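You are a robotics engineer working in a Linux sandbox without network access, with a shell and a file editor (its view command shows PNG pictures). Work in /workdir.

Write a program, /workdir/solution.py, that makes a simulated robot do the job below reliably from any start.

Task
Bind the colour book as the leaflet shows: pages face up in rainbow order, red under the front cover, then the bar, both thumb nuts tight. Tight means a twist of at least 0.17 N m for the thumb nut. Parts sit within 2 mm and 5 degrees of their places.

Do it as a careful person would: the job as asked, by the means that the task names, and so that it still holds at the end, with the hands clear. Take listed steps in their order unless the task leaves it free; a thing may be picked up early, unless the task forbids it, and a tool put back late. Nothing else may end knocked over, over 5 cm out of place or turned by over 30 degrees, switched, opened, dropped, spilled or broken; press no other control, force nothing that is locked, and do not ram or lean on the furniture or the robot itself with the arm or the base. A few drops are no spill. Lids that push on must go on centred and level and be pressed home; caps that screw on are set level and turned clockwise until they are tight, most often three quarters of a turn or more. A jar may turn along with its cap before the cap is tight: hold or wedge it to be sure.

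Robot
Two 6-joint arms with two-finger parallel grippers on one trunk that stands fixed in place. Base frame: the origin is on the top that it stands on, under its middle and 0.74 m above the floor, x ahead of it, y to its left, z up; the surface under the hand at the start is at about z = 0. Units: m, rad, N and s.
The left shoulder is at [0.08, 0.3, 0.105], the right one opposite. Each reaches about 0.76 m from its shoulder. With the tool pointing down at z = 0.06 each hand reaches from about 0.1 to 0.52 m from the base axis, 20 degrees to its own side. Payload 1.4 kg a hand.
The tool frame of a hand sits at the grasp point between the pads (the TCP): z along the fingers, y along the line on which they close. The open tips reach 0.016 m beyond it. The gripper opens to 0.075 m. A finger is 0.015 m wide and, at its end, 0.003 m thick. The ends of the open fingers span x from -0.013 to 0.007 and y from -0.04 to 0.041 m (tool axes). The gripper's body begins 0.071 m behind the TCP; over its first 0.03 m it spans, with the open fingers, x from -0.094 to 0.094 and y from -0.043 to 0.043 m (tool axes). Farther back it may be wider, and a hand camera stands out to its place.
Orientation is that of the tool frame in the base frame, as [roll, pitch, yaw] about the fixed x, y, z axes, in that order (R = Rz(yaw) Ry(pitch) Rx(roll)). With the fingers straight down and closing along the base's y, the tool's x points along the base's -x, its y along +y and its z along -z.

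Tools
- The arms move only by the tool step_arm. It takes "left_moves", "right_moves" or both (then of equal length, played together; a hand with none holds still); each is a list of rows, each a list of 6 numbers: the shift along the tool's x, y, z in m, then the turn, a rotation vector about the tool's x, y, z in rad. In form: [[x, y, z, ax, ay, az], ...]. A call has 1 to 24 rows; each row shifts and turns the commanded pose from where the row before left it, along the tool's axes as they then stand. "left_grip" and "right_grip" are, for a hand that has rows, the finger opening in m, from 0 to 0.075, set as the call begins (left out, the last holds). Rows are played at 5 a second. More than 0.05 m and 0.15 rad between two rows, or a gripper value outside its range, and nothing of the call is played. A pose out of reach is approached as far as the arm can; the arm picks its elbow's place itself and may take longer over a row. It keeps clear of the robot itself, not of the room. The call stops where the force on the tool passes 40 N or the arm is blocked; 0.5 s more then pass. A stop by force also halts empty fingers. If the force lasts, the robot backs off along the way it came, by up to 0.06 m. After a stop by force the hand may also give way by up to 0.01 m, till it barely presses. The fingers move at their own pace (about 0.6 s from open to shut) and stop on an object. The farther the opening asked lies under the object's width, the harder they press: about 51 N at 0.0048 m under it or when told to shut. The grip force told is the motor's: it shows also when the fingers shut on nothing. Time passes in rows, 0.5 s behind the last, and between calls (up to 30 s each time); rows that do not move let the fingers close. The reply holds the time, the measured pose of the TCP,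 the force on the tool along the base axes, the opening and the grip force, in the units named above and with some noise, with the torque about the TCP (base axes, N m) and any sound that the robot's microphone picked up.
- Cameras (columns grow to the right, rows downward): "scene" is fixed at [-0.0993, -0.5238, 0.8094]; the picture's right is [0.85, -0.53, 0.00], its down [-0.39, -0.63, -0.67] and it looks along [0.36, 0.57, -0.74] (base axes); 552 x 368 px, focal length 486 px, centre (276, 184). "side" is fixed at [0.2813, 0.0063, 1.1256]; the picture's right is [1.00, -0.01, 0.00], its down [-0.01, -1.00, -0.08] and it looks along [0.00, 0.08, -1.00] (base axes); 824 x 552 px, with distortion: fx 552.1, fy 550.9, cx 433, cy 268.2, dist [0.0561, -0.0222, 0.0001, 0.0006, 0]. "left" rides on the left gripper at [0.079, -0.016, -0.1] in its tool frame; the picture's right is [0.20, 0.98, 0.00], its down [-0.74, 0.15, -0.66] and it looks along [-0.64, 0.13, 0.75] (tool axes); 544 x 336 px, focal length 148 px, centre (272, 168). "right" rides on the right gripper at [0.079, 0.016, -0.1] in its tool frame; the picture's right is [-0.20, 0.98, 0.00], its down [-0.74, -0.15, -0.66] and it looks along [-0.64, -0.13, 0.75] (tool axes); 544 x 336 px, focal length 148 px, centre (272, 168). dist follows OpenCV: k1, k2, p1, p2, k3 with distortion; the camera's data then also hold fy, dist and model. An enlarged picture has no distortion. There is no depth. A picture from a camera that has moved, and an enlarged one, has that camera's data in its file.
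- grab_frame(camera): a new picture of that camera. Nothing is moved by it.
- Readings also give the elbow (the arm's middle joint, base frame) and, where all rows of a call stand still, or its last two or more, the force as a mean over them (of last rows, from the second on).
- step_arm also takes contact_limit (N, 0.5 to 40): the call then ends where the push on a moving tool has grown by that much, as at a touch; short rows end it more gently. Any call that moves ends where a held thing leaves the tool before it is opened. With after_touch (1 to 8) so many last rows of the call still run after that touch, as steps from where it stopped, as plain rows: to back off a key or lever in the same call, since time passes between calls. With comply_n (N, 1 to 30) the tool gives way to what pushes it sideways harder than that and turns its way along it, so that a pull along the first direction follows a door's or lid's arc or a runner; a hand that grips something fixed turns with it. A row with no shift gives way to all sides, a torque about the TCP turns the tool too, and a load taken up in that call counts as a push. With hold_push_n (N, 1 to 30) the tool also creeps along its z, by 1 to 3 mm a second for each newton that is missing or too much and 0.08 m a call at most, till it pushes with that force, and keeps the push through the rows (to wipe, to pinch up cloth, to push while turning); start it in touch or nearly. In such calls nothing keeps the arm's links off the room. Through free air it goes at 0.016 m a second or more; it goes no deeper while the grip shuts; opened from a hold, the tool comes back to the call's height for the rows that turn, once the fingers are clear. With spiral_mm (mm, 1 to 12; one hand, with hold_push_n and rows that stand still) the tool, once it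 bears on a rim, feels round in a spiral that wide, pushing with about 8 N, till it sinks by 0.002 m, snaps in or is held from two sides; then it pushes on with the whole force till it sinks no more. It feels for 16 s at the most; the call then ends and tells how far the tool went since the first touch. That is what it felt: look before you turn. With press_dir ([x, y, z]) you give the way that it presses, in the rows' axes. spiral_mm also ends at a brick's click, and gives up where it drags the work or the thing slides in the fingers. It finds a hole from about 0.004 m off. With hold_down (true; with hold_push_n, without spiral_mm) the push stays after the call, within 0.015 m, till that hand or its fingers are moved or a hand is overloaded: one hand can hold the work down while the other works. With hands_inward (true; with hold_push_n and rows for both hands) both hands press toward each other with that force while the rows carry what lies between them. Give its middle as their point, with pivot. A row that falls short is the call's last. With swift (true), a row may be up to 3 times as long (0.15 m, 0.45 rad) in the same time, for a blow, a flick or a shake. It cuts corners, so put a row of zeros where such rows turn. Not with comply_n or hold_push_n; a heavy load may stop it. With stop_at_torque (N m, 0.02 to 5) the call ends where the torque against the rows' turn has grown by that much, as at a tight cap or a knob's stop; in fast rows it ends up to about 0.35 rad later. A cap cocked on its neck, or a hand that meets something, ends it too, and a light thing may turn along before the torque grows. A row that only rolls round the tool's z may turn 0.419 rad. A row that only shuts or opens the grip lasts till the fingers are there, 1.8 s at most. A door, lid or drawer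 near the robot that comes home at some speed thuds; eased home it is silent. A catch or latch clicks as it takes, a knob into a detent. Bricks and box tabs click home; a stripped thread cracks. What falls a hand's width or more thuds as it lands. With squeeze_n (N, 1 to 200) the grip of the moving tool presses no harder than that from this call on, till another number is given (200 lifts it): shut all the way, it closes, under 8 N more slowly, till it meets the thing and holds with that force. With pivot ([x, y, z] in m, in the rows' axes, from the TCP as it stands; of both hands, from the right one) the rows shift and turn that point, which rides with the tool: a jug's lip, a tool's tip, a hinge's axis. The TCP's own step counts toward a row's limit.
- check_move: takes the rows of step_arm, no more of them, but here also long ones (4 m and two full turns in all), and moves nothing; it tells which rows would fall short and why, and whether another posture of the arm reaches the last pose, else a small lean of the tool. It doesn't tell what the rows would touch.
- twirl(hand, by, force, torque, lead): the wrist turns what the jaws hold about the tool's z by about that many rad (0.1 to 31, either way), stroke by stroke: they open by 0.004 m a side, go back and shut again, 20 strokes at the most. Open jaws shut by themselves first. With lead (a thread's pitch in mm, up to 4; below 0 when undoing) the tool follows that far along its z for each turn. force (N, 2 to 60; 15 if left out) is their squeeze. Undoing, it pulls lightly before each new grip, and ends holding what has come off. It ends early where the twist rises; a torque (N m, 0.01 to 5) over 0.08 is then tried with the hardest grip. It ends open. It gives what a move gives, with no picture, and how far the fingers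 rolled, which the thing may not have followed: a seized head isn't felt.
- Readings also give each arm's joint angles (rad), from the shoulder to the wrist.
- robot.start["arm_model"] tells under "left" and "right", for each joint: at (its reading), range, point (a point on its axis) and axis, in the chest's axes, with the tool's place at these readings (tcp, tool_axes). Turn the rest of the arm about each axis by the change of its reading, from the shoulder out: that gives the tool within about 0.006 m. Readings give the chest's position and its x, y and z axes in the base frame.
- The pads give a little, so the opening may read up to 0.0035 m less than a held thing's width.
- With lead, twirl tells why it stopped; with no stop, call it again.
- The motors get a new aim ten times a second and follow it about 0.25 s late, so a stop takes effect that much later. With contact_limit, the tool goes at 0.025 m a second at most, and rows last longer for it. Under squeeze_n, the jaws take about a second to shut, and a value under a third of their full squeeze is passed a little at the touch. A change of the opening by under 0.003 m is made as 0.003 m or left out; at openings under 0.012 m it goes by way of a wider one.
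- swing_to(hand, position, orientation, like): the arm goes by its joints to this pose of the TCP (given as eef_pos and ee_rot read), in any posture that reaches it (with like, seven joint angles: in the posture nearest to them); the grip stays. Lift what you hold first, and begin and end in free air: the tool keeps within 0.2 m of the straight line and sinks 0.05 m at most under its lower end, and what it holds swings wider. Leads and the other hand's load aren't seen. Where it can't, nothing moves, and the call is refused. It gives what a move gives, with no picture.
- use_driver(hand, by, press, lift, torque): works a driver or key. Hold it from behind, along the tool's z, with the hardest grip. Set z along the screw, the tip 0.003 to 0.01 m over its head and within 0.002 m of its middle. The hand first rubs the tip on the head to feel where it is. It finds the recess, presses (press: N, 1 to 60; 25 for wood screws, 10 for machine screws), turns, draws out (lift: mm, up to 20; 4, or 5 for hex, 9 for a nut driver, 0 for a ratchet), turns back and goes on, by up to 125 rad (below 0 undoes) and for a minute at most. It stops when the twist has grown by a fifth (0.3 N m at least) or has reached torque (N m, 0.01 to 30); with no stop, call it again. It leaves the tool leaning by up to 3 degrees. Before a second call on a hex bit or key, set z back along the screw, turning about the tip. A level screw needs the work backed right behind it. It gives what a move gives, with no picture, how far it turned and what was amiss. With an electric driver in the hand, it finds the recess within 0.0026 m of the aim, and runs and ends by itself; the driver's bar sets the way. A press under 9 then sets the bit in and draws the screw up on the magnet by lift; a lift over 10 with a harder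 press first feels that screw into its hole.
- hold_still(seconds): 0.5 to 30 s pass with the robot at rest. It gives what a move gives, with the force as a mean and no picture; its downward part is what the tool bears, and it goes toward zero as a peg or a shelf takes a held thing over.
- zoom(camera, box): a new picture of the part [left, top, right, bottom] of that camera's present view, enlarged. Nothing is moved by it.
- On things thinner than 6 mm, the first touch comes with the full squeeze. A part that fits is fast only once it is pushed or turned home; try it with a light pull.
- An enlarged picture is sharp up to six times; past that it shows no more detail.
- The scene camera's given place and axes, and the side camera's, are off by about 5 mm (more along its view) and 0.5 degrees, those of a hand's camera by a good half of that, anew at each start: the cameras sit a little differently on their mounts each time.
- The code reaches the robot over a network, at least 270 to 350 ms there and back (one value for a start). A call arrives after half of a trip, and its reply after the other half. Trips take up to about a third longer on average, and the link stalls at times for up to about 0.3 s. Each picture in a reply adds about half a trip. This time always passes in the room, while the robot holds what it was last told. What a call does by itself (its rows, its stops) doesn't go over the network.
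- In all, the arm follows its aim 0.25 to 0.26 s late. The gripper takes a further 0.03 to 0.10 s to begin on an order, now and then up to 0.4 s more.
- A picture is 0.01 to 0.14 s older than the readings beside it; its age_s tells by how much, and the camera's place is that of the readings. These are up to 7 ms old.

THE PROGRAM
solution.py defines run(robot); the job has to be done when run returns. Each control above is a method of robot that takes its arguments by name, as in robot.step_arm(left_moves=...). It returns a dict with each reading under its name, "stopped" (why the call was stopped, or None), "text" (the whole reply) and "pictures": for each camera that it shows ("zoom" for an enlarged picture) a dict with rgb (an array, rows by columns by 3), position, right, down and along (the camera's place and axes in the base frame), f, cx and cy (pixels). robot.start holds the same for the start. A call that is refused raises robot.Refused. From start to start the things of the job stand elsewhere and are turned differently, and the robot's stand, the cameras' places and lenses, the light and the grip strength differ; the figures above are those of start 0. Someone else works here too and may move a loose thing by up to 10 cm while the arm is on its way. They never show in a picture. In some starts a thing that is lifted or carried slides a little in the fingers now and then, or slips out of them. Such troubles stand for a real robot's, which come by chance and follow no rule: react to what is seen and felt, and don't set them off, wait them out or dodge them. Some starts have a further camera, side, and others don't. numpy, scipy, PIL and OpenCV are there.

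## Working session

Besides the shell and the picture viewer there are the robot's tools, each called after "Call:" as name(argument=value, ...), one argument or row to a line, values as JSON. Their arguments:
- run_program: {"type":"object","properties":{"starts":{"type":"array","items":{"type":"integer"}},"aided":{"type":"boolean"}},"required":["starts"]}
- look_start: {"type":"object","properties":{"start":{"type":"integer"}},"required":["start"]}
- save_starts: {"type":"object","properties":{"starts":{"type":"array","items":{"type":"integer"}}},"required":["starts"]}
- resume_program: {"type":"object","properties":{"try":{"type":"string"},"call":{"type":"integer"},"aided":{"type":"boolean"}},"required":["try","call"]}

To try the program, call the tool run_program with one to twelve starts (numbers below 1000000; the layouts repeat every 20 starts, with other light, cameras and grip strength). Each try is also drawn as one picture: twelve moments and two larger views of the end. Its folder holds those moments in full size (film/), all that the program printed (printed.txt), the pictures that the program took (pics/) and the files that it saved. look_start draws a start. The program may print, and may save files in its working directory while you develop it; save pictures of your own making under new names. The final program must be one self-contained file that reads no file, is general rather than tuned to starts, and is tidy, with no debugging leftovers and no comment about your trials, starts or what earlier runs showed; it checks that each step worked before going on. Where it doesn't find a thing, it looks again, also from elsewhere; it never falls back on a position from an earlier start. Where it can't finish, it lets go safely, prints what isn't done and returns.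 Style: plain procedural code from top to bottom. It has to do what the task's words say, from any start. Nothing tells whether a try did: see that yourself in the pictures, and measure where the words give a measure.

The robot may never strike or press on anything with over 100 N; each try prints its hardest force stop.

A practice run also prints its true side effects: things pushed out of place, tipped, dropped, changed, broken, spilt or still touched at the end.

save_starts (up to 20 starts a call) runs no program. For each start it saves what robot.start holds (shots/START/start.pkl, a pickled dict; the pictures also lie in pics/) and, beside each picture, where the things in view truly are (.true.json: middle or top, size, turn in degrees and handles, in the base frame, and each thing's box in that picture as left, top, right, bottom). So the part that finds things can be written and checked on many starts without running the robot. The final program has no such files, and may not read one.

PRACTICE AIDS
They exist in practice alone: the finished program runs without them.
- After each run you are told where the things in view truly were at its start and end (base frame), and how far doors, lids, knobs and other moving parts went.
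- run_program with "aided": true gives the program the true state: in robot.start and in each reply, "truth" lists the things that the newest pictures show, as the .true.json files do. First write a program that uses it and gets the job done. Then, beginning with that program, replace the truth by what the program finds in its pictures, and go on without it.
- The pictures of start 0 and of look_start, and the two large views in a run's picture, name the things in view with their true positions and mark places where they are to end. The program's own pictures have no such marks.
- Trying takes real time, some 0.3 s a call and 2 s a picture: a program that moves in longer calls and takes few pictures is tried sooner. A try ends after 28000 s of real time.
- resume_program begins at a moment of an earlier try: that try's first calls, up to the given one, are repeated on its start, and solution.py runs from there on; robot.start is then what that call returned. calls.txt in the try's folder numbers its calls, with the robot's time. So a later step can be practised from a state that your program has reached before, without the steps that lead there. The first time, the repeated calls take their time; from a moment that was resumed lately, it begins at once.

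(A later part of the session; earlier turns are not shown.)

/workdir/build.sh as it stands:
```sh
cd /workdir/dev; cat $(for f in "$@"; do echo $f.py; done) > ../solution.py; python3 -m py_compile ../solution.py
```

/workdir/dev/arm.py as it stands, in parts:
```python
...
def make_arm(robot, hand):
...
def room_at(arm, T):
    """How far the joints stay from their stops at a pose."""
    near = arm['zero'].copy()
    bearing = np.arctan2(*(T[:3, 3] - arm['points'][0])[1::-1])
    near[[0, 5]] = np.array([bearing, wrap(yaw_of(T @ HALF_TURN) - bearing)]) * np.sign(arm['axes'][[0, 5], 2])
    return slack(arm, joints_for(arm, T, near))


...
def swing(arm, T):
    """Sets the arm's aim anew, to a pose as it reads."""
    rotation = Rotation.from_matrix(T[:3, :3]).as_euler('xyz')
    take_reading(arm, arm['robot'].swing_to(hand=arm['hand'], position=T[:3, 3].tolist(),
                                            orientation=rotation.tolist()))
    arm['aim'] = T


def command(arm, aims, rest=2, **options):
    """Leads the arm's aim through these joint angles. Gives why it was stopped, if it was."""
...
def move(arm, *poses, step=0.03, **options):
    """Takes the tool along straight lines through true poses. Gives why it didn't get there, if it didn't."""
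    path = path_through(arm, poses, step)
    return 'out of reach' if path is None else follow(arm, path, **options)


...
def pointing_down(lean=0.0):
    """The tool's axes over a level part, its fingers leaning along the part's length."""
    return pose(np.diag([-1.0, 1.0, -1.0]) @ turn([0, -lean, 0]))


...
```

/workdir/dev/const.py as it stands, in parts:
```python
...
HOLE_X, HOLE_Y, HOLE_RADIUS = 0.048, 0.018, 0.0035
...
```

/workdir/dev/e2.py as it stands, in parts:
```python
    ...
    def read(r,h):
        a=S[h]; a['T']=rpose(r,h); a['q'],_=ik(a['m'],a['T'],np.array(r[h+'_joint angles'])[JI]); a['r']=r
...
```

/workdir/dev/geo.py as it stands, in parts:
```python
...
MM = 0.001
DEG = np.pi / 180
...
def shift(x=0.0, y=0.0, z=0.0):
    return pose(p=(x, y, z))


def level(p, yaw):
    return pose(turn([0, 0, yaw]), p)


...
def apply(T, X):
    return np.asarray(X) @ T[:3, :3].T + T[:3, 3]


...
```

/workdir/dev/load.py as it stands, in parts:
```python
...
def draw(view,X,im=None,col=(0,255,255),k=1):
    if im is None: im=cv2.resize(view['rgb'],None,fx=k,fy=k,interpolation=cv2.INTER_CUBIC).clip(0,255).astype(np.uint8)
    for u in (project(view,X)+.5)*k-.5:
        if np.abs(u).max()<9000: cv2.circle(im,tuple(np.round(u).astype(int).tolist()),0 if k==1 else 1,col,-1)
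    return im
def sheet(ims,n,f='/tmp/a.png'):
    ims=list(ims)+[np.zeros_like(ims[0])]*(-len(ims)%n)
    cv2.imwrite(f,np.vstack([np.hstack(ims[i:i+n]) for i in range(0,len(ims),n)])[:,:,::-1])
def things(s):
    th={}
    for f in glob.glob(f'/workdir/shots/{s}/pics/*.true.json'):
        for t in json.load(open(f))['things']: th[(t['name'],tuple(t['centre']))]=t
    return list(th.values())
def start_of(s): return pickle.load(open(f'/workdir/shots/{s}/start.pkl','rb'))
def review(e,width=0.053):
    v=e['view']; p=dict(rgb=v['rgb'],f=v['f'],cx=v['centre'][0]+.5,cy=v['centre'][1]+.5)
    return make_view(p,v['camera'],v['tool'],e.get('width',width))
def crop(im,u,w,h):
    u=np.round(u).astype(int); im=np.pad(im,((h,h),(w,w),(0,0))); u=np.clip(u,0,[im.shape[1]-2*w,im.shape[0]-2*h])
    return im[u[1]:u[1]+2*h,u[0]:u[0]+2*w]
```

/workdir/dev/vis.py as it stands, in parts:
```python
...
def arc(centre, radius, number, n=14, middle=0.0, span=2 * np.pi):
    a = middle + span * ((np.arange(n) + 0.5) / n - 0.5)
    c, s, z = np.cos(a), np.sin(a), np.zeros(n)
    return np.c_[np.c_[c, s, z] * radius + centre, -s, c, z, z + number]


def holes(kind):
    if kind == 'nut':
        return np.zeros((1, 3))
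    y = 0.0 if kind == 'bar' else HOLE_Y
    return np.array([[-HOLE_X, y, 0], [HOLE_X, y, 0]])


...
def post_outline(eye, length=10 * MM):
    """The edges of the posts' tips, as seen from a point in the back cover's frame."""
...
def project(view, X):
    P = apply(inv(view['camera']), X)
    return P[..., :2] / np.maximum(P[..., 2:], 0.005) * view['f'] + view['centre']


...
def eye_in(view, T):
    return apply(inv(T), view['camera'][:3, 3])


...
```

Call:
run_program(
  starts=[0,3,5],
)

```text
start 0: the program ran to its end; ended at 152 s after 50 calls; force stops 0; side effects: none; picture: runs/009_start0/film.png
truly, at the start (base frame, m): back cover middle [0.335, 0.102, 0.024], turned -90.0 degrees; pink page middle [0.381, 0.325, 0.016], turned 2.0 degrees; purple page middle [0.39, -0.311, 0.016], turned 0.0 degrees; blue page middle [0.39, -0.059, 0.016], turned 0.0 degrees; green page middle [0.376, 0.493, 0.016], turned 2.0 degrees; yellow page middle [0.383, 0.241, 0.016], turned 2.0 degrees; orange page middle [0.39, -0.227, 0.016], turned 0.0 degrees; red page middle [0.378, 0.409, 0.016], turned 2.0 degrees; front cover middle [0.39, -0.143, 0.016], turned 0.0 degrees; binding bar middle [0.256, 0.313, 0.01], turned -88.0 degrees; thumb nut middle [0.249, -0.084, 0.012], turned 60.0 degrees; thumb nut middle [0.265, -0.145, 0.012], turned 180.0 degrees; left page board middle [0.34, 0.366, 0.007], turned -88.0 degrees; right page board middle [0.35, -0.185, 0.007], turned -90.0 degrees; colour book leaflet middle [0.599, 0.067, 0.133], turned -88.0 degrees; washing basket middle [0.608, 0.48, 0.03], turned -90.0 degrees
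truly, at the end (base frame, m): back cover middle [0.335, 0.102, 0.024], turned -90.0 degrees; pink page middle [0.381, 0.325, 0.016], turned 2.0 degrees; purple page middle [0.39, -0.311, 0.016], turned 0.0 degrees; blue page middle [0.39, -0.059, 0.016], turned 0.0 degrees; green page middle [0.376, 0.493, 0.016], turned 2.0 degrees; yellow page middle [0.383, 0.241, 0.016], turned 2.0 degrees; orange page middle [0.39, -0.227, 0.016], turned 0.0 degrees; red page middle [0.378, 0.409, 0.016], turned 2.0 degrees; front cover middle [0.39, -0.143, 0.016], turned 0.0 degrees; binding bar middle [0.256, 0.313, 0.01], turned -88.0 degrees; thumb nut middle [0.249, -0.084, 0.012], turned 60.0 degrees; thumb nut middle [0.265, -0.145, 0.012], turned 180.0 degrees; right page board middle [0.35, -0.185, 0.007], turned -90.0 degrees; colour book leaflet middle [0.599, 0.067, 0.133], turned -88.0 degrees; left page board middle [0.34, 0.366, 0.007], turned -88.0 degrees
a mean [-1.8 -4.8 -1.   3.7] sd [2.6 0.6 0.9 2.8 1.4 3.3]
[-2.1  0.6 -5.1 -6.  -5.6 -4.6 -6.5 -9.2] [-1.9 -2.4 -1.1 -1.1 -2.9 -0.7  0.9  1.5]
slow mean [  1.2 -14.2   0.    6.3] sd [2.1 0.6 2.7 2.9 1.9 2.6]
step mean [  2.7 -22.   -0.1   5.3] sd [2.  0.8 2.4 4.4 1.4 2.4]
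[-18.5 -16.2 -22.6 -18.4 -24.7 -21.4 -23.2 -31.1] [-0.8  1.6  2.2  0.3 -2.2  0.6 -1.1 -1.6]
big mean [  1.4 -20.3  -1.5   4.1] sd [1.1 0.5 0.8 2.6 1.8 1.5]
ramp mean [  1.4 -21.5  -0.5   6.2] sd [1.4 0.9 1.3 3.  1.9 3.1]
osc mean [  4.6 -15.8   3.6   4.1] sd [0.7 0.3 0.7 2.8 0.9 1.4]

start 3: the program ran to its end; ended at 151 s after 50 calls; force stops 0; side effects: none; picture: runs/009_start3/film.png
truly, at the start (base frame, m): back cover middle [0.337, 0.001, 0.024], turned -90.0 degrees; pink page middle [0.354, 0.223, 0.016], turned 1.0 degrees; purple page middle [0.39, -0.411, 0.016], turned 0.0 degrees; blue page middle [0.39, -0.159, 0.016], turned 0.0 degrees; green page middle [0.349, 0.391, 0.016], turned 1.0 degrees; yellow page middle [0.356, 0.139, 0.016], turned 1.0 degrees; orange page middle [0.39, -0.327, 0.016], turned 0.0 degrees; red page middle [0.351, 0.307, 0.016], turned 1.0 degrees; front cover middle [0.39, -0.243, 0.016], turned 0.0 degrees; binding bar middle [0.229, 0.212, 0.01], turned -89.0 degrees; thumb nut middle [0.265, -0.175, 0.012], turned 180.0 degrees; thumb nut middle [0.265, -0.245, 0.012], turned 180.0 degrees; right page board middle [0.35, -0.285, 0.007], turned -90.0 degrees; left page board middle [0.313, 0.264, 0.007], turned -89.0 degrees; blue t-shirt middle [0.611, 0.389, 0.036], its own corners (two of the hem, then the upper outer ends) [[0.532, 0.385, 0.005], [0.604, 0.393, 0.005], [0.66, 0.291, 0.005], [0.556, 0.466, 0.005]], the middle of its top edge [0.695, 0.367, 0.009], 21% lying open; washing basket middle [0.608, 0.38, 0.03], turned -90.0 degrees
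truly, at the end (base frame, m): back cover middle [0.337, 0.001, 0.024], turned -90.0 degrees; pink page middle [0.354, 0.223, 0.016], turned 1.0 degrees; purple page middle [0.39, -0.411, 0.016], turned 0.0 degrees; blue page middle [0.39, -0.159, 0.016], turned 0.0 degrees; green page middle [0.349, 0.391, 0.016], turned 1.0 degrees; yellow page middle [0.356, 0.139, 0.016], turned 1.0 degrees; orange page middle [0.39, -0.327, 0.016], turned 0.0 degrees; red page middle [0.351, 0.307, 0.016], turned 1.0 degrees; front cover middle [0.39, -0.243, 0.016], turned 0.0 degrees; binding bar middle [0.229, 0.212, 0.01], turned -89.0 degrees; thumb nut middle [0.265, -0.175, 0.012], turned 180.0 degrees; thumb nut middle [0.265, -0.245, 0.012], turned 180.0 degrees; right page board middle [0.35, -0.285, 0.007], turned -90.0 degrees; left page board middle [0.313, 0.264, 0.007], turned -89.0 degrees; colour book leaflet middle [0.592, -0.047, 0.133], turned -91.0 degrees; washing basket middle [0.608, 0.38, 0.03], turned -90.0 degrees
a mean [-1.2  1.1  2.   5.4] sd [1.5 0.8 1.3 3.  1.4 1.7]
[ 3.8 -4.4  3.  -0.3  3.3 -1.   5.  -0.5] [ 4.  -1.2  1.7  2.4  2.   1.7  2.3  2.7]
slow mean [-1.2 -3.2 -1.2  8.3] sd [1.9 0.7 0.8 6.2 2.3 3.3]
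step mean [ 3.5 -7.   3.4  9.8] sd [1.5 0.6 0.7 2.7 2.6 1.9]
[ -8.  -12.   -4.9  -4.6  -9.3  -6.8  -2.8  -7.6] [ 2.9  4.6 -3.2  5.   3.5  6.3  4.1  3.5]
big mean [ 3.9 -6.6  2.  10.8] sd [1.4 0.4 0.8 3.1 2.5 1.4]
ramp mean [ 2.  -8.9  0.5  9.2] sd [1.4 0.9 1.  3.6 2.5 1.9]
osc mean [ 4.2 -8.5  2.6  6.2] sd [0.7 0.8 1.2 1.7 1.  1.6]

start 5: the program ran to its end; ended at 151 s after 50 calls; force stops 0; side effects: none; picture: runs/009_start5/film.png
truly, at the start (base frame, m): back cover middle [0.347, -0.005, 0.024], turned -90.0 degrees; pink page middle [0.364, 0.222, 0.016], turned -1.0 degrees; purple page middle [0.39, -0.411, 0.016], turned 0.0 degrees; blue page middle [0.39, -0.159, 0.016], turned 0.0 degrees; green page middle [0.366, 0.39, 0.016], turned -1.0 degrees; yellow page middle [0.362, 0.138, 0.016], turned -1.0 degrees; orange page middle [0.39, -0.327, 0.016], turned 0.0 degrees; red page middle [0.365, 0.306, 0.016], turned -1.0 degrees; front cover middle [0.39, -0.243, 0.016], turned 0.0 degrees; binding bar middle [0.239, 0.216, 0.01], turned -91.0 degrees; thumb nut middle [0.265, -0.175, 0.012], turned 180.0 degrees; thumb nut middle [0.249, -0.254, 0.012], turned -29.0 degrees; right page board middle [0.35, -0.285, 0.007], turned -90.0 degrees; left page board middle [0.324, 0.265, 0.007], turned -91.0 degrees; blue t-shirt middle [0.611, 0.389, 0.036], its own corners (two of the hem, then the upper outer ends) [[0.532, 0.385, 0.005], [0.604, 0.393, 0.005], [0.66, 0.291, 0.005], [0.556, 0.466, 0.005]], the middle of its top edge [0.695, 0.367, 0.009], 21% lying open; washing basket middle [0.608, 0.38, 0.03], turned -90.0 degrees
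truly, at the end (base frame, m): back cover middle [0.347, -0.005, 0.024], turned -90.0 degrees; pink page middle [0.364, 0.222, 0.016], turned -1.0 degrees; purple page middle [0.39, -0.411, 0.016], turned 0.0 degrees; blue page middle [0.39, -0.159, 0.016], turned 0.0 degrees; green page middle [0.366, 0.39, 0.016], turned -1.0 degrees; yellow page middle [0.362, 0.138, 0.016], turned -1.0 degrees; orange page middle [0.39, -0.327, 0.016], turned 0.0 degrees; red page middle [0.365, 0.306, 0.016], turned -1.0 degrees; front cover middle [0.39, -0.243, 0.016], turned 0.0 degrees; binding bar middle [0.239, 0.216, 0.01], turned -91.0 degrees; thumb nut middle [0.265, -0.175, 0.012], turned 180.0 degrees; thumb nut middle [0.249, -0.254, 0.012], turned -29.0 degrees; right page board middle [0.35, -0.285, 0.007], turned -90.0 degrees; left page board middle [0.324, 0.265, 0.007], turned -91.0 degrees; colour book leaflet middle [0.602, -0.028, 0.133], turned -87.0 degrees; washing basket middle [0.608, 0.38, 0.03], turned -90.0 degrees
a mean [-2.  -1.6 -3.4  5.6] sd [1.7 0.6 1.  2.7 2.5 1.1]
[ 1.2 -4.1 -4.5 -4.1  1.   1.2 -4.3  0.6] [-0.6 -5.5 -0.6 -4.3 -1.9 -3.9 -8.6 -2.2]
slow mean [ 0.1 -7.2 -3.7  7.5] sd [2.6 0.7 1.3 5.5 2.3 3.4]
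step mean [  3.9 -10.6  -2.9   9.1] sd [1.8 0.5 0.8 1.7 2.1 2.5]
[ -9.1 -11.6 -11.2 -14.2  -9.3 -10.9  -9.2  -9.1] [-5.7  0.6 -1.5 -3.  -3.6 -0.4 -4.9 -4.6]
big mean [ 5.5 -7.2 -3.  10.8] sd [2.  0.8 1.3 1.5 2.2 2.5]
ramp mean [  4.  -11.   -2.3  10.5] sd [2.  0.7 0.9 3.9 1.6 2.5]
osc mean [  5.4 -13.9   1.    4.4] sd [1.3 0.6 1.8 1.7 0.9 1.8]
```

```bash
cd /workdir; cat > dev/e5.py <<'E'


np.set_printoptions(precision=1, suppress=True, linewidth=200)
def run(robot):
    arm = make_arm(robot, 'left')
    T = level([0.335, 0.08, 0.075], -1.57) @ pointing_down(0.17)
    swing(arm, level([0.36, 0.3, 0.11], 0) @ pointing_down(0.2))
    move(arm, T @ shift(z=-0.03), T)
    q0 = arm['q'].copy(); mid = q0 + arm['lag'].mean(0); half = (arm['lag'][1] - arm['lag'][0]) / 2
    m = np.array([1, 0, 0, 1, 1, 1])
    osc = [(s, s * x) for x in (16, 10, 5, 2, 0, -3) for s in (-1, -1, 1, 1)][:21] + [(0, 0)]
    fast = [(s, s * x) for x in (24, 20, 16, 13, 10, 7, 4, 2, 0, -2) for s in (-1, 1)] + [(0, 0)]
    def probe(tag, p=osc):
        for i in range(2):
            command(arm, [mid + (s * half + x * 1e-3) for s, x in p], 2)
            print(tag, (arm['q'] - q0) * 1e3)
    probe('first')
    robot.hold_still(seconds=30)
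    probe('waited')
    for i in range(15): command(arm, [mid + m * (s * half + x * 1e-3) for s, x in [(-1, -20)] * 3 + [(1, 0)]], 2)
    probe('worked')
    swing(arm, arm['aim'])
    print(arm['reply']['text'], arm['reply']['clock'])
    probe('swung')
    probe('fast', fast)
    probe('fast', fast)
    print(arm['reply']['text'])
E
sh build.sh geo const vis det arm e5
```

```text
(no output)
```

Call:
run_program(
  starts=[0],
)

```text
start 0: the program ran to its end; ended at 167 s after 43 calls; force stops 0; side effects: none; picture: runs/010_start0/film.png
truly, at the start (base frame, m): back cover middle [0.335, 0.102, 0.024], turned -90.0 degrees; pink page middle [0.381, 0.325, 0.016], turned 2.0 degrees; purple page middle [0.39, -0.311, 0.016], turned 0.0 degrees; blue page middle [0.39, -0.059, 0.016], turned 0.0 degrees; green page middle [0.376, 0.493, 0.016], turned 2.0 degrees; yellow page middle [0.383, 0.241, 0.016], turned 2.0 degrees; orange page middle [0.39, -0.227, 0.016], turned 0.0 degrees; red page middle [0.378, 0.409, 0.016], turned 2.0 degrees; front cover middle [0.39, -0.143, 0.016], turned 0.0 degrees; binding bar middle [0.256, 0.313, 0.01], turned -88.0 degrees; thumb nut middle [0.249, -0.084, 0.012], turned 60.0 degrees; thumb nut middle [0.265, -0.145, 0.012], turned 180.0 degrees; left page board middle [0.34, 0.366, 0.007], turned -88.0 degrees; right page board middle [0.35, -0.185, 0.007], turned -90.0 degrees; colour book leaflet middle [0.599, 0.067, 0.133], turned -88.0 degrees; washing basket middle [0.608, 0.48, 0.03], turned -90.0 degrees
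truly, at the end (base frame, m): back cover middle [0.335, 0.102, 0.024], turned -90.0 degrees; pink page middle [0.381, 0.325, 0.016], turned 2.0 degrees; purple page middle [0.39, -0.311, 0.016], turned 0.0 degrees; blue page middle [0.39, -0.059, 0.016], turned 0.0 degrees; green page middle [0.376, 0.493, 0.016], turned 2.0 degrees; yellow page middle [0.383, 0.241, 0.016], turned 2.0 degrees; orange page middle [0.39, -0.227, 0.016], turned 0.0 degrees; red page middle [0.378, 0.409, 0.016], turned 2.0 degrees; front cover middle [0.39, -0.143, 0.016], turned 0.0 degrees; binding bar middle [0.256, 0.313, 0.01], turned -88.0 degrees; thumb nut middle [0.249, -0.084, 0.012], turned 60.0 degrees; thumb nut middle [0.265, -0.145, 0.012], turned 180.0 degrees; right page board middle [0.35, -0.185, 0.007], turned -90.0 degrees; colour book leaflet middle [0.599, 0.067, 0.133], turned -88.0 degrees; left page board middle [0.34, 0.366, 0.007], turned -88.0 degrees
first [  0.7   2.1 -12.9  -0.7   1.    2.1]
first [ 0.5  7.2 -5.5  2.2  1.9  2. ]
waited [ 0.6  8.2 -9.8  2.2 -0.4 -4.4]
waited [ 2.1  6.6 -3.2 -7.6  1.1 -0.3]
worked [-2.2  7.4 -9.7  1.8 -2.2 -7.1]
worked [ -1.9   4.9 -14.3   0.4  -1.2  -5.7]
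clock: 115.2
left_eef_pos: [0.3353, 0.0788, 0.0756]
left_ee_rot: [-3.138, 0.171, 1.59]
left_ft_force: [3.2, -1.2, 0.9]
left_ft_torque: [0.02, -0.01, 0.0]
left_width: 0.075
left_gripper_force: 0.1
left_joint angles: [0.709, 0.328, 0.0, 1.62, 1.082, 1.442, -0.836]
left_elbow: [0.14, 0.232, 0.355]
right_eef_pos: [0.3986, -0.2918, 0.1217]
right_ee_rot: [3.121, -0.014, 3.135]
right_ft_force: [0.7, 0.2, -0.4]
right_ft_torque: [-0.02, 0.01, -0.04]
right_width: 0.075
right_gripper_force: 0.1
right_joint angles: [0.012, 0.449, 0.0, 1.29, 1.417, 1.55, 0.019]
right_elbow: [0.194, -0.298, 0.3429]
chest position: [-0.0001, 0.0002, 0.1051]
chest axes: [[1.0, 0.0, 0.0], [0.0, 1.0, 0.0], [0.0, 0.0, 1.0]] 115.2
swung [ 0.7 -1.   1.6  5.   1.7  0. ]
swung [ 1.8  4.9 -0.3 -0.5  1.8  1.3]
fast [-1.6  2.6 -8.4  2.8 -0.1  0.8]
fast [-2.6  7.1 -7.4  7.   0.8 -3.3]
fast [-2.6  4.6 -5.4 -1.7 -0.4 -2.3]
fast [-3.3  1.8 -9.4  4.1 -2.2 -4.8]
clock: 167.2
left_eef_pos: [0.3339, 0.0806, 0.0753]
left_ee_rot: [-3.133, 0.168, 1.593]
left_ft_force: [-0.4, 0.7, -0.1]
left_mean force: [-1.19, 0.9, -0.82]
left_ft_torque: [0.05, 0.0, 0.03]
left_width: 0.075
left_gripper_force: 0.1
left_joint angles: [0.707, 0.326, 0.0, 1.623, 1.086, 1.442, -0.836]
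left_elbow: [0.1401, 0.232, 0.3549]
right_eef_pos: [0.3986, -0.2918, 0.1217]
right_ee_rot: [3.121, -0.014, 3.135]
right_ft_force: [0.4, 0.7, -0.4]
right_mean force: [0.11, 0.14, -0.22]
right_ft_torque: [-0.04, -0.03, -0.01]
right_width: 0.075
right_gripper_force: 0.1
right_joint angles: [0.012, 0.449, 0.0, 1.29, 1.417, 1.55, 0.019]
right_elbow: [0.194, -0.298, 0.3429]
left joints allow a turn about the tool's z of: [1.222, -2.967]
chest position: [-0.0001, 0.0002, 0.1051]
chest axes: [[1.0, 0.0, 0.0], [0.0, 1.0, 0.0], [0.0, 0.0, 1.0]]
```

```bash
cd /workdir; cat runs/010_start0/printed.txt | cut -c1-700
```

```text
first [  0.7   2.1 -12.9  -0.7   1.    2.1]
first [ 0.5  7.2 -5.5  2.2  1.9  2. ]
waited [ 0.6  8.2 -9.8  2.2 -0.4 -4.4]
waited [ 2.1  6.6 -3.2 -7.6  1.1 -0.3]
worked [-2.2  7.4 -9.7  1.8 -2.2 -7.1]
worked [ -1.9   4.9 -14.3   0.4  -1.2  -5.7]
clock: 115.2
left_eef_pos: [0.3353, 0.0788, 0.0756]
left_ee_rot: [-3.138, 0.171, 1.59]
left_ft_force: [3.2, -1.2, 0.9]
left_ft_torque: [0.02, -0.01, 0.0]
left_width: 0.075
left_gripper_force: 0.1
left_joint angles: [0.709, 0.328, 0.0, 1.62, 1.082, 1.442, -0.836]
left_elbow: [0.14, 0.232, 0.355]
right_eef_pos: [0.3986, -0.2918, 0.1217]
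right_ee_rot: [3.121, -0.014, 3.135]
right_ft_force: [0.7, 0.2, -0.4]
right_ft_torque: [-0.02, 0.01, -0.04]
right_width: 0.075
right_gripper_force: 0.1
right_joint angles: [0.012, 0.449, 0.0, 1.29, 1.417, 1.55, 0.019]
right_elbow: [0.194, -0.298, 0.3429]
chest position: [-0.0001, 0.0002, 0.1051]
chest axes: [[1.0, 0.0, 0.0], [0.0, 1.0, 0.0], [0.0, 0.0, 1.0]] 115.2
swung [ 0.7 -1.   1.6  5.   1.7  0. ]
swung [ 1.8  4.9 -0.3 -0.5  1.8  1.3]
fast [-1.6  2.6 -8.4  2.8 -0.1  0.8]
fast [-2.6  7.1 -7.4  7.   0.8 -3.3]
fast [-2.6  4.6 -5.4 -1.7 -0.4 -2.3]
fast [-3.3  1.8 -9.4  4.1 -2.2 -4.8]
clock: 167.2
left_eef_pos: [0.3339, 0.0806, 0.0753]
left_ee_rot: [-3.133, 0.168, 1.593]
left_ft_force: [-0.4, 0.7, -0.1]
left_mean force: [-1.19, 0.9, -0.82]
left_ft_torque: [0.05, 0.0, 0.03]
left_width: 0.075
left_gripper_force: 0.1
left_joint angles: [0.707, 0.326, 0.0, 1.623, 1.086, 1.442, -0.836]
left_elbow: [0.1401, 0.232, 0.3549]
right_eef_pos: [0.3986, -0.2918, 0.1217]
right_ee_rot: [3.121, -0.014, 3.135]
right_ft_force: [0.4, 0.7, -0.4]
right_mean force: [0.11, 0.14, -0.22]
right_ft_torque: [-0.04, -0.03, -0.01]
right_width: 0.075
right_gripper_force: 0.1
right_joint angles: [0.012, 0.449, 0.0, 1.29, 1.417, 1.55, 0.019]
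right_elbow: [0.194, -0.298, 0.3429]
left joints allow a turn about the tool's z of: [1.222, -2.967]
chest position: [-0.0001, 0.0002, 0.1051]
chest axes: [[1.0, 0.0, 0.0], [0.0, 1.0, 0.0], [0.0, 0.0, 1.0]]
```

```bash
cd /workdir; cat > /tmp/t.py <<'E'
exec(open('/workdir/dev/load.py').read())
import types
for s in range(20):
    th={t['name']:t for t in things(s)}
    st=start_of(s); A={h:make_arm(types.SimpleNamespace(start=st),h) for h in ('left','right')}
    o=f'{s:2d}'
    for n in ('back cover','left page board','right page board','binding bar','colour book leaflet'):
        if n in th: o+=' %s(%.2f,%.2f,%d)'%(n[0],*th[n]['centre'][:2],th[n]['yaw'])
    def least(h,n,zs):
        if n not in th: return '?'
        for l in (0,5,10,15,20,25):
            if min(room_at(A[h],level([*th[n]['centre'][:2],z],th[n]['yaw']*DEG)@pointing_down(l*DEG)) for z in zs)>0.1: return l
        return '-'
    o+=' L '+' '.join(str(least('left',n,(.027,.085))) for n in ('back cover','yellow page','pink page','red page','green page','blue page','front cover'))
    o+=' R '+' '.join(str(least('right',n,(.027,.085))) for n in ('blue page','front cover','orange page','purple page'))
    print(o)
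print(A['left']['points'][0],A['right']['points'][0])
for yaw in (0,-25,25):
    print(yaw)
    for x in (.14,.18,.22,.26):
        print(x,' '.join('%4.1f/%4.1f'%tuple(min(room_at(A[h],level([x,y,z],yaw*DEG)@pointing_down(l*DEG)) for z in (.014,.08)) for h,l in (('left',0),('right',10))) for y in np.arange(-.1,.2,.04)))
E
python3 /tmp/t.py
```

```text
 0 b(0.34,0.10,-90) l(0.34,0.37,-88) r(0.35,-0.18,-90) b(0.26,0.31,-88) c(0.60,0.07,-88) L 0 0 0 0 0 15 - R 0 0 0 0
 1 b(0.35,0.19,-90) l(0.32,0.47,-96) r(0.35,-0.09,-90) b(0.23,0.43,-96) c(0.60,0.10,-91) L 0 0 0 0 5 5 15 R 15 5 0 0
 2 b(0.34,-0.01,-84) l(0.32,0.27,-92) r(0.35,-0.28,-90) b(0.24,0.22,-92) L 5 0 0 0 0 - - R 0 0 0 0
 3 b(0.34,0.00,-90) l(0.31,0.26,-89) r(0.35,-0.28,-90) b(0.23,0.21,-89) L 0 0 0 0 0 - - R 0 0 0 0
 4 b(0.34,-0.02,-88) l(0.33,0.27,-92) r(0.35,-0.28,-90) b(0.24,0.22,-92) L 5 0 0 0 0 - - R 0 0 0 0
 5 b(0.35,-0.01,-90) l(0.32,0.27,-91) r(0.35,-0.28,-90) b(0.24,0.22,-91) L 5 0 0 0 0 - - R 0 0 0 0
 6 b(0.35,-0.01,-90) l(0.33,0.27,-95) r(0.35,-0.28,-90) b(0.24,0.23,-95) L 5 0 0 0 0 - - R 0 0 0 0
 7 b(0.34,0.08,-85) l(0.35,0.36,-90) r(0.35,-0.19,-90) b(0.27,0.32,-90) L 0 0 0 0 0 20 - R 0 0 0 0
 8 b(0.35,0.07,-92) l(0.36,0.36,-91) r(0.35,-0.19,-90) b(0.27,0.32,-91) c(0.60,0.08,-91) L 0 0 0 0 0 20 - R 0 0 0 0
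 9 b(0.34,0.11,-90) l(0.35,0.36,-90) r(0.35,-0.18,-90) b(0.27,0.32,-90) L 0 0 0 0 0 15 - R 0 0 0 0
10 b(0.34,0.08,-89) l(0.33,0.36,-83) r(0.35,-0.18,-90) b(0.25,0.30,-83) L 0 0 0 0 0 15 - R 0 0 0 0
11 b(0.29,0.21,-91) l(0.30,0.47,-89) r(0.30,-0.09,-90) b(0.21,0.42,-89) c(0.57,0.20,-91) L 0 0 0 0 0 0 5 R 5 0 0 0
12 b(0.34,0.10,-87) l(0.35,0.37,-89) r(0.35,-0.18,-90) b(0.26,0.32,-89) c(0.61,0.10,-91) L 0 0 0 0 0 15 - R 0 0 0 0
13 b(0.34,0.10,-82) l(0.30,0.37,-93) r(0.35,-0.18,-90) b(0.22,0.32,-93) c(0.60,0.10,-87) L 0 0 0 0 0 15 - R 0 0 0 0
14 b(0.35,-0.00,-88) l(0.33,0.27,-93) r(0.35,-0.28,-90) b(0.22,0.22,80) L 0 0 0 0 0 - - R 0 0 0 0
15 b(0.34,0.10,-95) l(0.35,0.36,-90) r(0.36,-0.19,-90) b(0.25,0.30,-109) c(0.61,0.10,-88) L 0 0 0 0 0 20 - R 5 0 0 0
16 b(0.34,0.09,-89) l(0.34,0.37,-94) r(0.35,-0.18,-90) b(0.26,0.32,-94) c(0.61,0.08,-88) L 0 0 0 0 0 15 - R 0 0 0 0
17 b(0.29,0.02,-86) l(0.27,0.32,-87) r(0.30,-0.23,-90) b(0.18,0.24,74) L 0 0 0 0 0 20 - R 0 0 0 0
18 b(0.34,0.08,-94) l(0.35,0.37,-89) r(0.35,-0.18,-90) b(0.27,0.32,-89) L 0 0 0 0 0 15 - R 0 0 0 0
19 b(0.34,-0.01,-92) l(0.31,0.26,-88) r(0.35,-0.28,-90) b(0.23,0.21,-88) L 5 0 0 0 0 - - R 0 0 0 0
[0.06  0.3   0.064] [ 0.06  -0.3    0.064]
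0
0.14  0.2/ 0.4  0.3/ 0.4  0.4/ 0.4  0.4/ 0.4  0.4/ 0.3  0.4/ 0.3  0.4/ 0.1  0.3/-1.0
0.18  0.2/ 0.5  0.3/ 0.5  0.3/ 0.4  0.4/ 0.4  0.4/ 0.3  0.4/ 0.3  0.4/ 0.1  0.4/-1.0
0.22  0.1/ 0.5  0.2/ 0.5  0.3/ 0.5  0.4/ 0.4  0.4/ 0.3  0.4/ 0.2  0.4/ 0.1  0.4/-1.0
0.26  0.0/ 0.5  0.2/ 0.5  0.3/ 0.4  0.3/ 0.4  0.4/ 0.3  0.4/ 0.2  0.4/-1.0  0.4/-1.0
-25
0.14  0.2/ 0.4  0.3/ 0.4  0.3/ 0.4  0.4/ 0.3  0.4/ 0.3  0.4/ 0.2  0.4/ 0.1  0.3/-1.0
0.18  0.1/ 0.4  0.2/ 0.4  0.3/ 0.4  0.4/ 0.3  0.4/ 0.3  0.4/ 0.2  0.4/ 0.1  0.4/-1.0
0.22  0.1/ 0.4  0.2/ 0.4  0.3/ 0.4  0.3/ 0.3  0.4/ 0.3  0.4/ 0.2  0.4/-1.0  0.4/-1.0
0.26 -1.0/ 0.4  0.1/ 0.4  0.2/ 0.4  0.3/ 0.3  0.3/ 0.2  0.4/ 0.1  0.4/-1.0  0.4/-1.0
25
0.14  0.3/ 0.5  0.3/ 0.5  0.4/ 0.5  0.4/ 0.5  0.4/ 0.4  0.4/ 0.3  0.3/ 0.2  0.3/-1.0
0.18  0.2/ 0.5  0.3/ 0.5  0.4/ 0.5  0.4/ 0.5  0.4/ 0.4  0.4/ 0.3  0.4/ 0.2  0.3/-1.0
0.22  0.2/ 0.5  0.3/ 0.5  0.3/ 0.5  0.4/ 0.5  0.4/ 0.4  0.4/ 0.3  0.4/ 0.1  0.4/-1.0
0.26  0.1/ 0.5  0.2/ 0.5  0.3/ 0.5  0.3/ 0.4  0.4/ 0.4  0.4/ 0.2  0.4/-1.0  0.4/-1.0
```

```bash
cd /workdir; cat > /tmp/t.py <<'E'
exec(open('/workdir/dev/load.py').read())
ims=[]
for s in (0,1,3,8):
    am,truth,log=pickle.load(open(f'runs/006_start{s}/log.pkl','rb'))
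    ims+=[cv2.resize(e['zoom'][0]['rgb'],(408,252),interpolation=cv2.INTER_AREA) for e in log if e['tag'] in('nut','bar') and 'zoom' in e][-3:]
sheet(ims,3)
E
python3 /tmp/t.py
```

```text
(no output)
```

View /tmp/a.png

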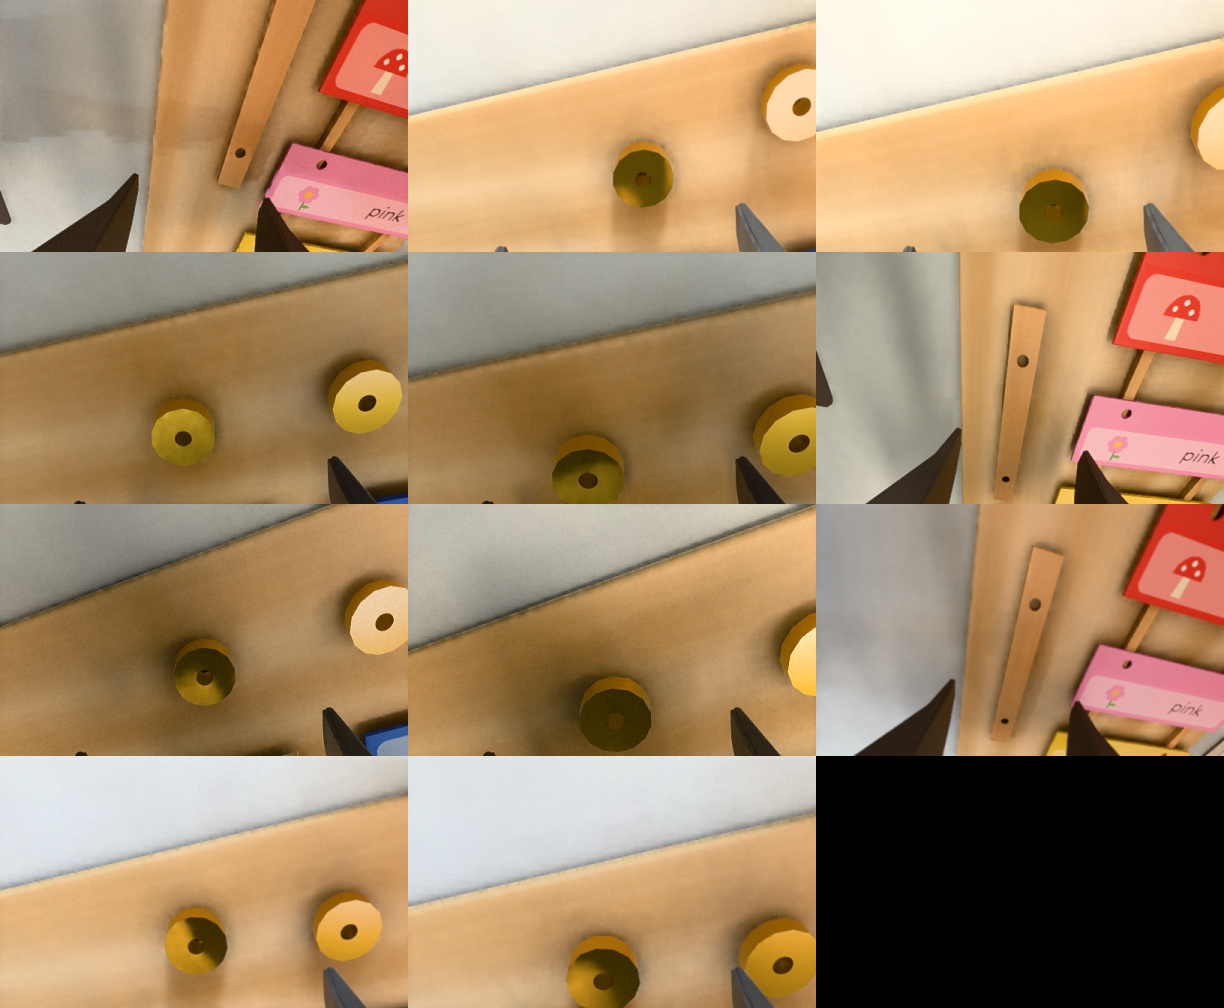

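```bash
cd /workdir; cat > /tmp/t.py <<'E'
exec(open('/workdir/dev/load.py').read())
ims=[]
for s in (0,3):
    L=pickle.load(open(f'runs/008_start{s}/log.pkl','rb'))
    for e in [e for e in L if e['tag'] in('over tip','down tip')]:
        v=review(e); P=v['tool']@e['held']; B=e['B']
        ed=post_outline(eye_in(v,B),2*MM); ed=ed[np.isin(ed[:,6],(10,12))]
        im=draw(v,apply(B,ed[:,:3]),k=3,col=(0,0,255))
        h=holes('page')[0]
        im=draw(v,apply(P,np.vstack([arc(h,HOLE_RADIUS,0)[:,:3],arc(h-[0,0,.003],HOLE_RADIUS,0)[:,:3]])),im,k=3,col=(0,255,0))
        ims.append(crop(im,project(v,apply(P,h))*3,150,150))
sheet(ims[0::2]+ims[1::2],5)
E
python3 /tmp/t.py
```

```text
(no output)
```

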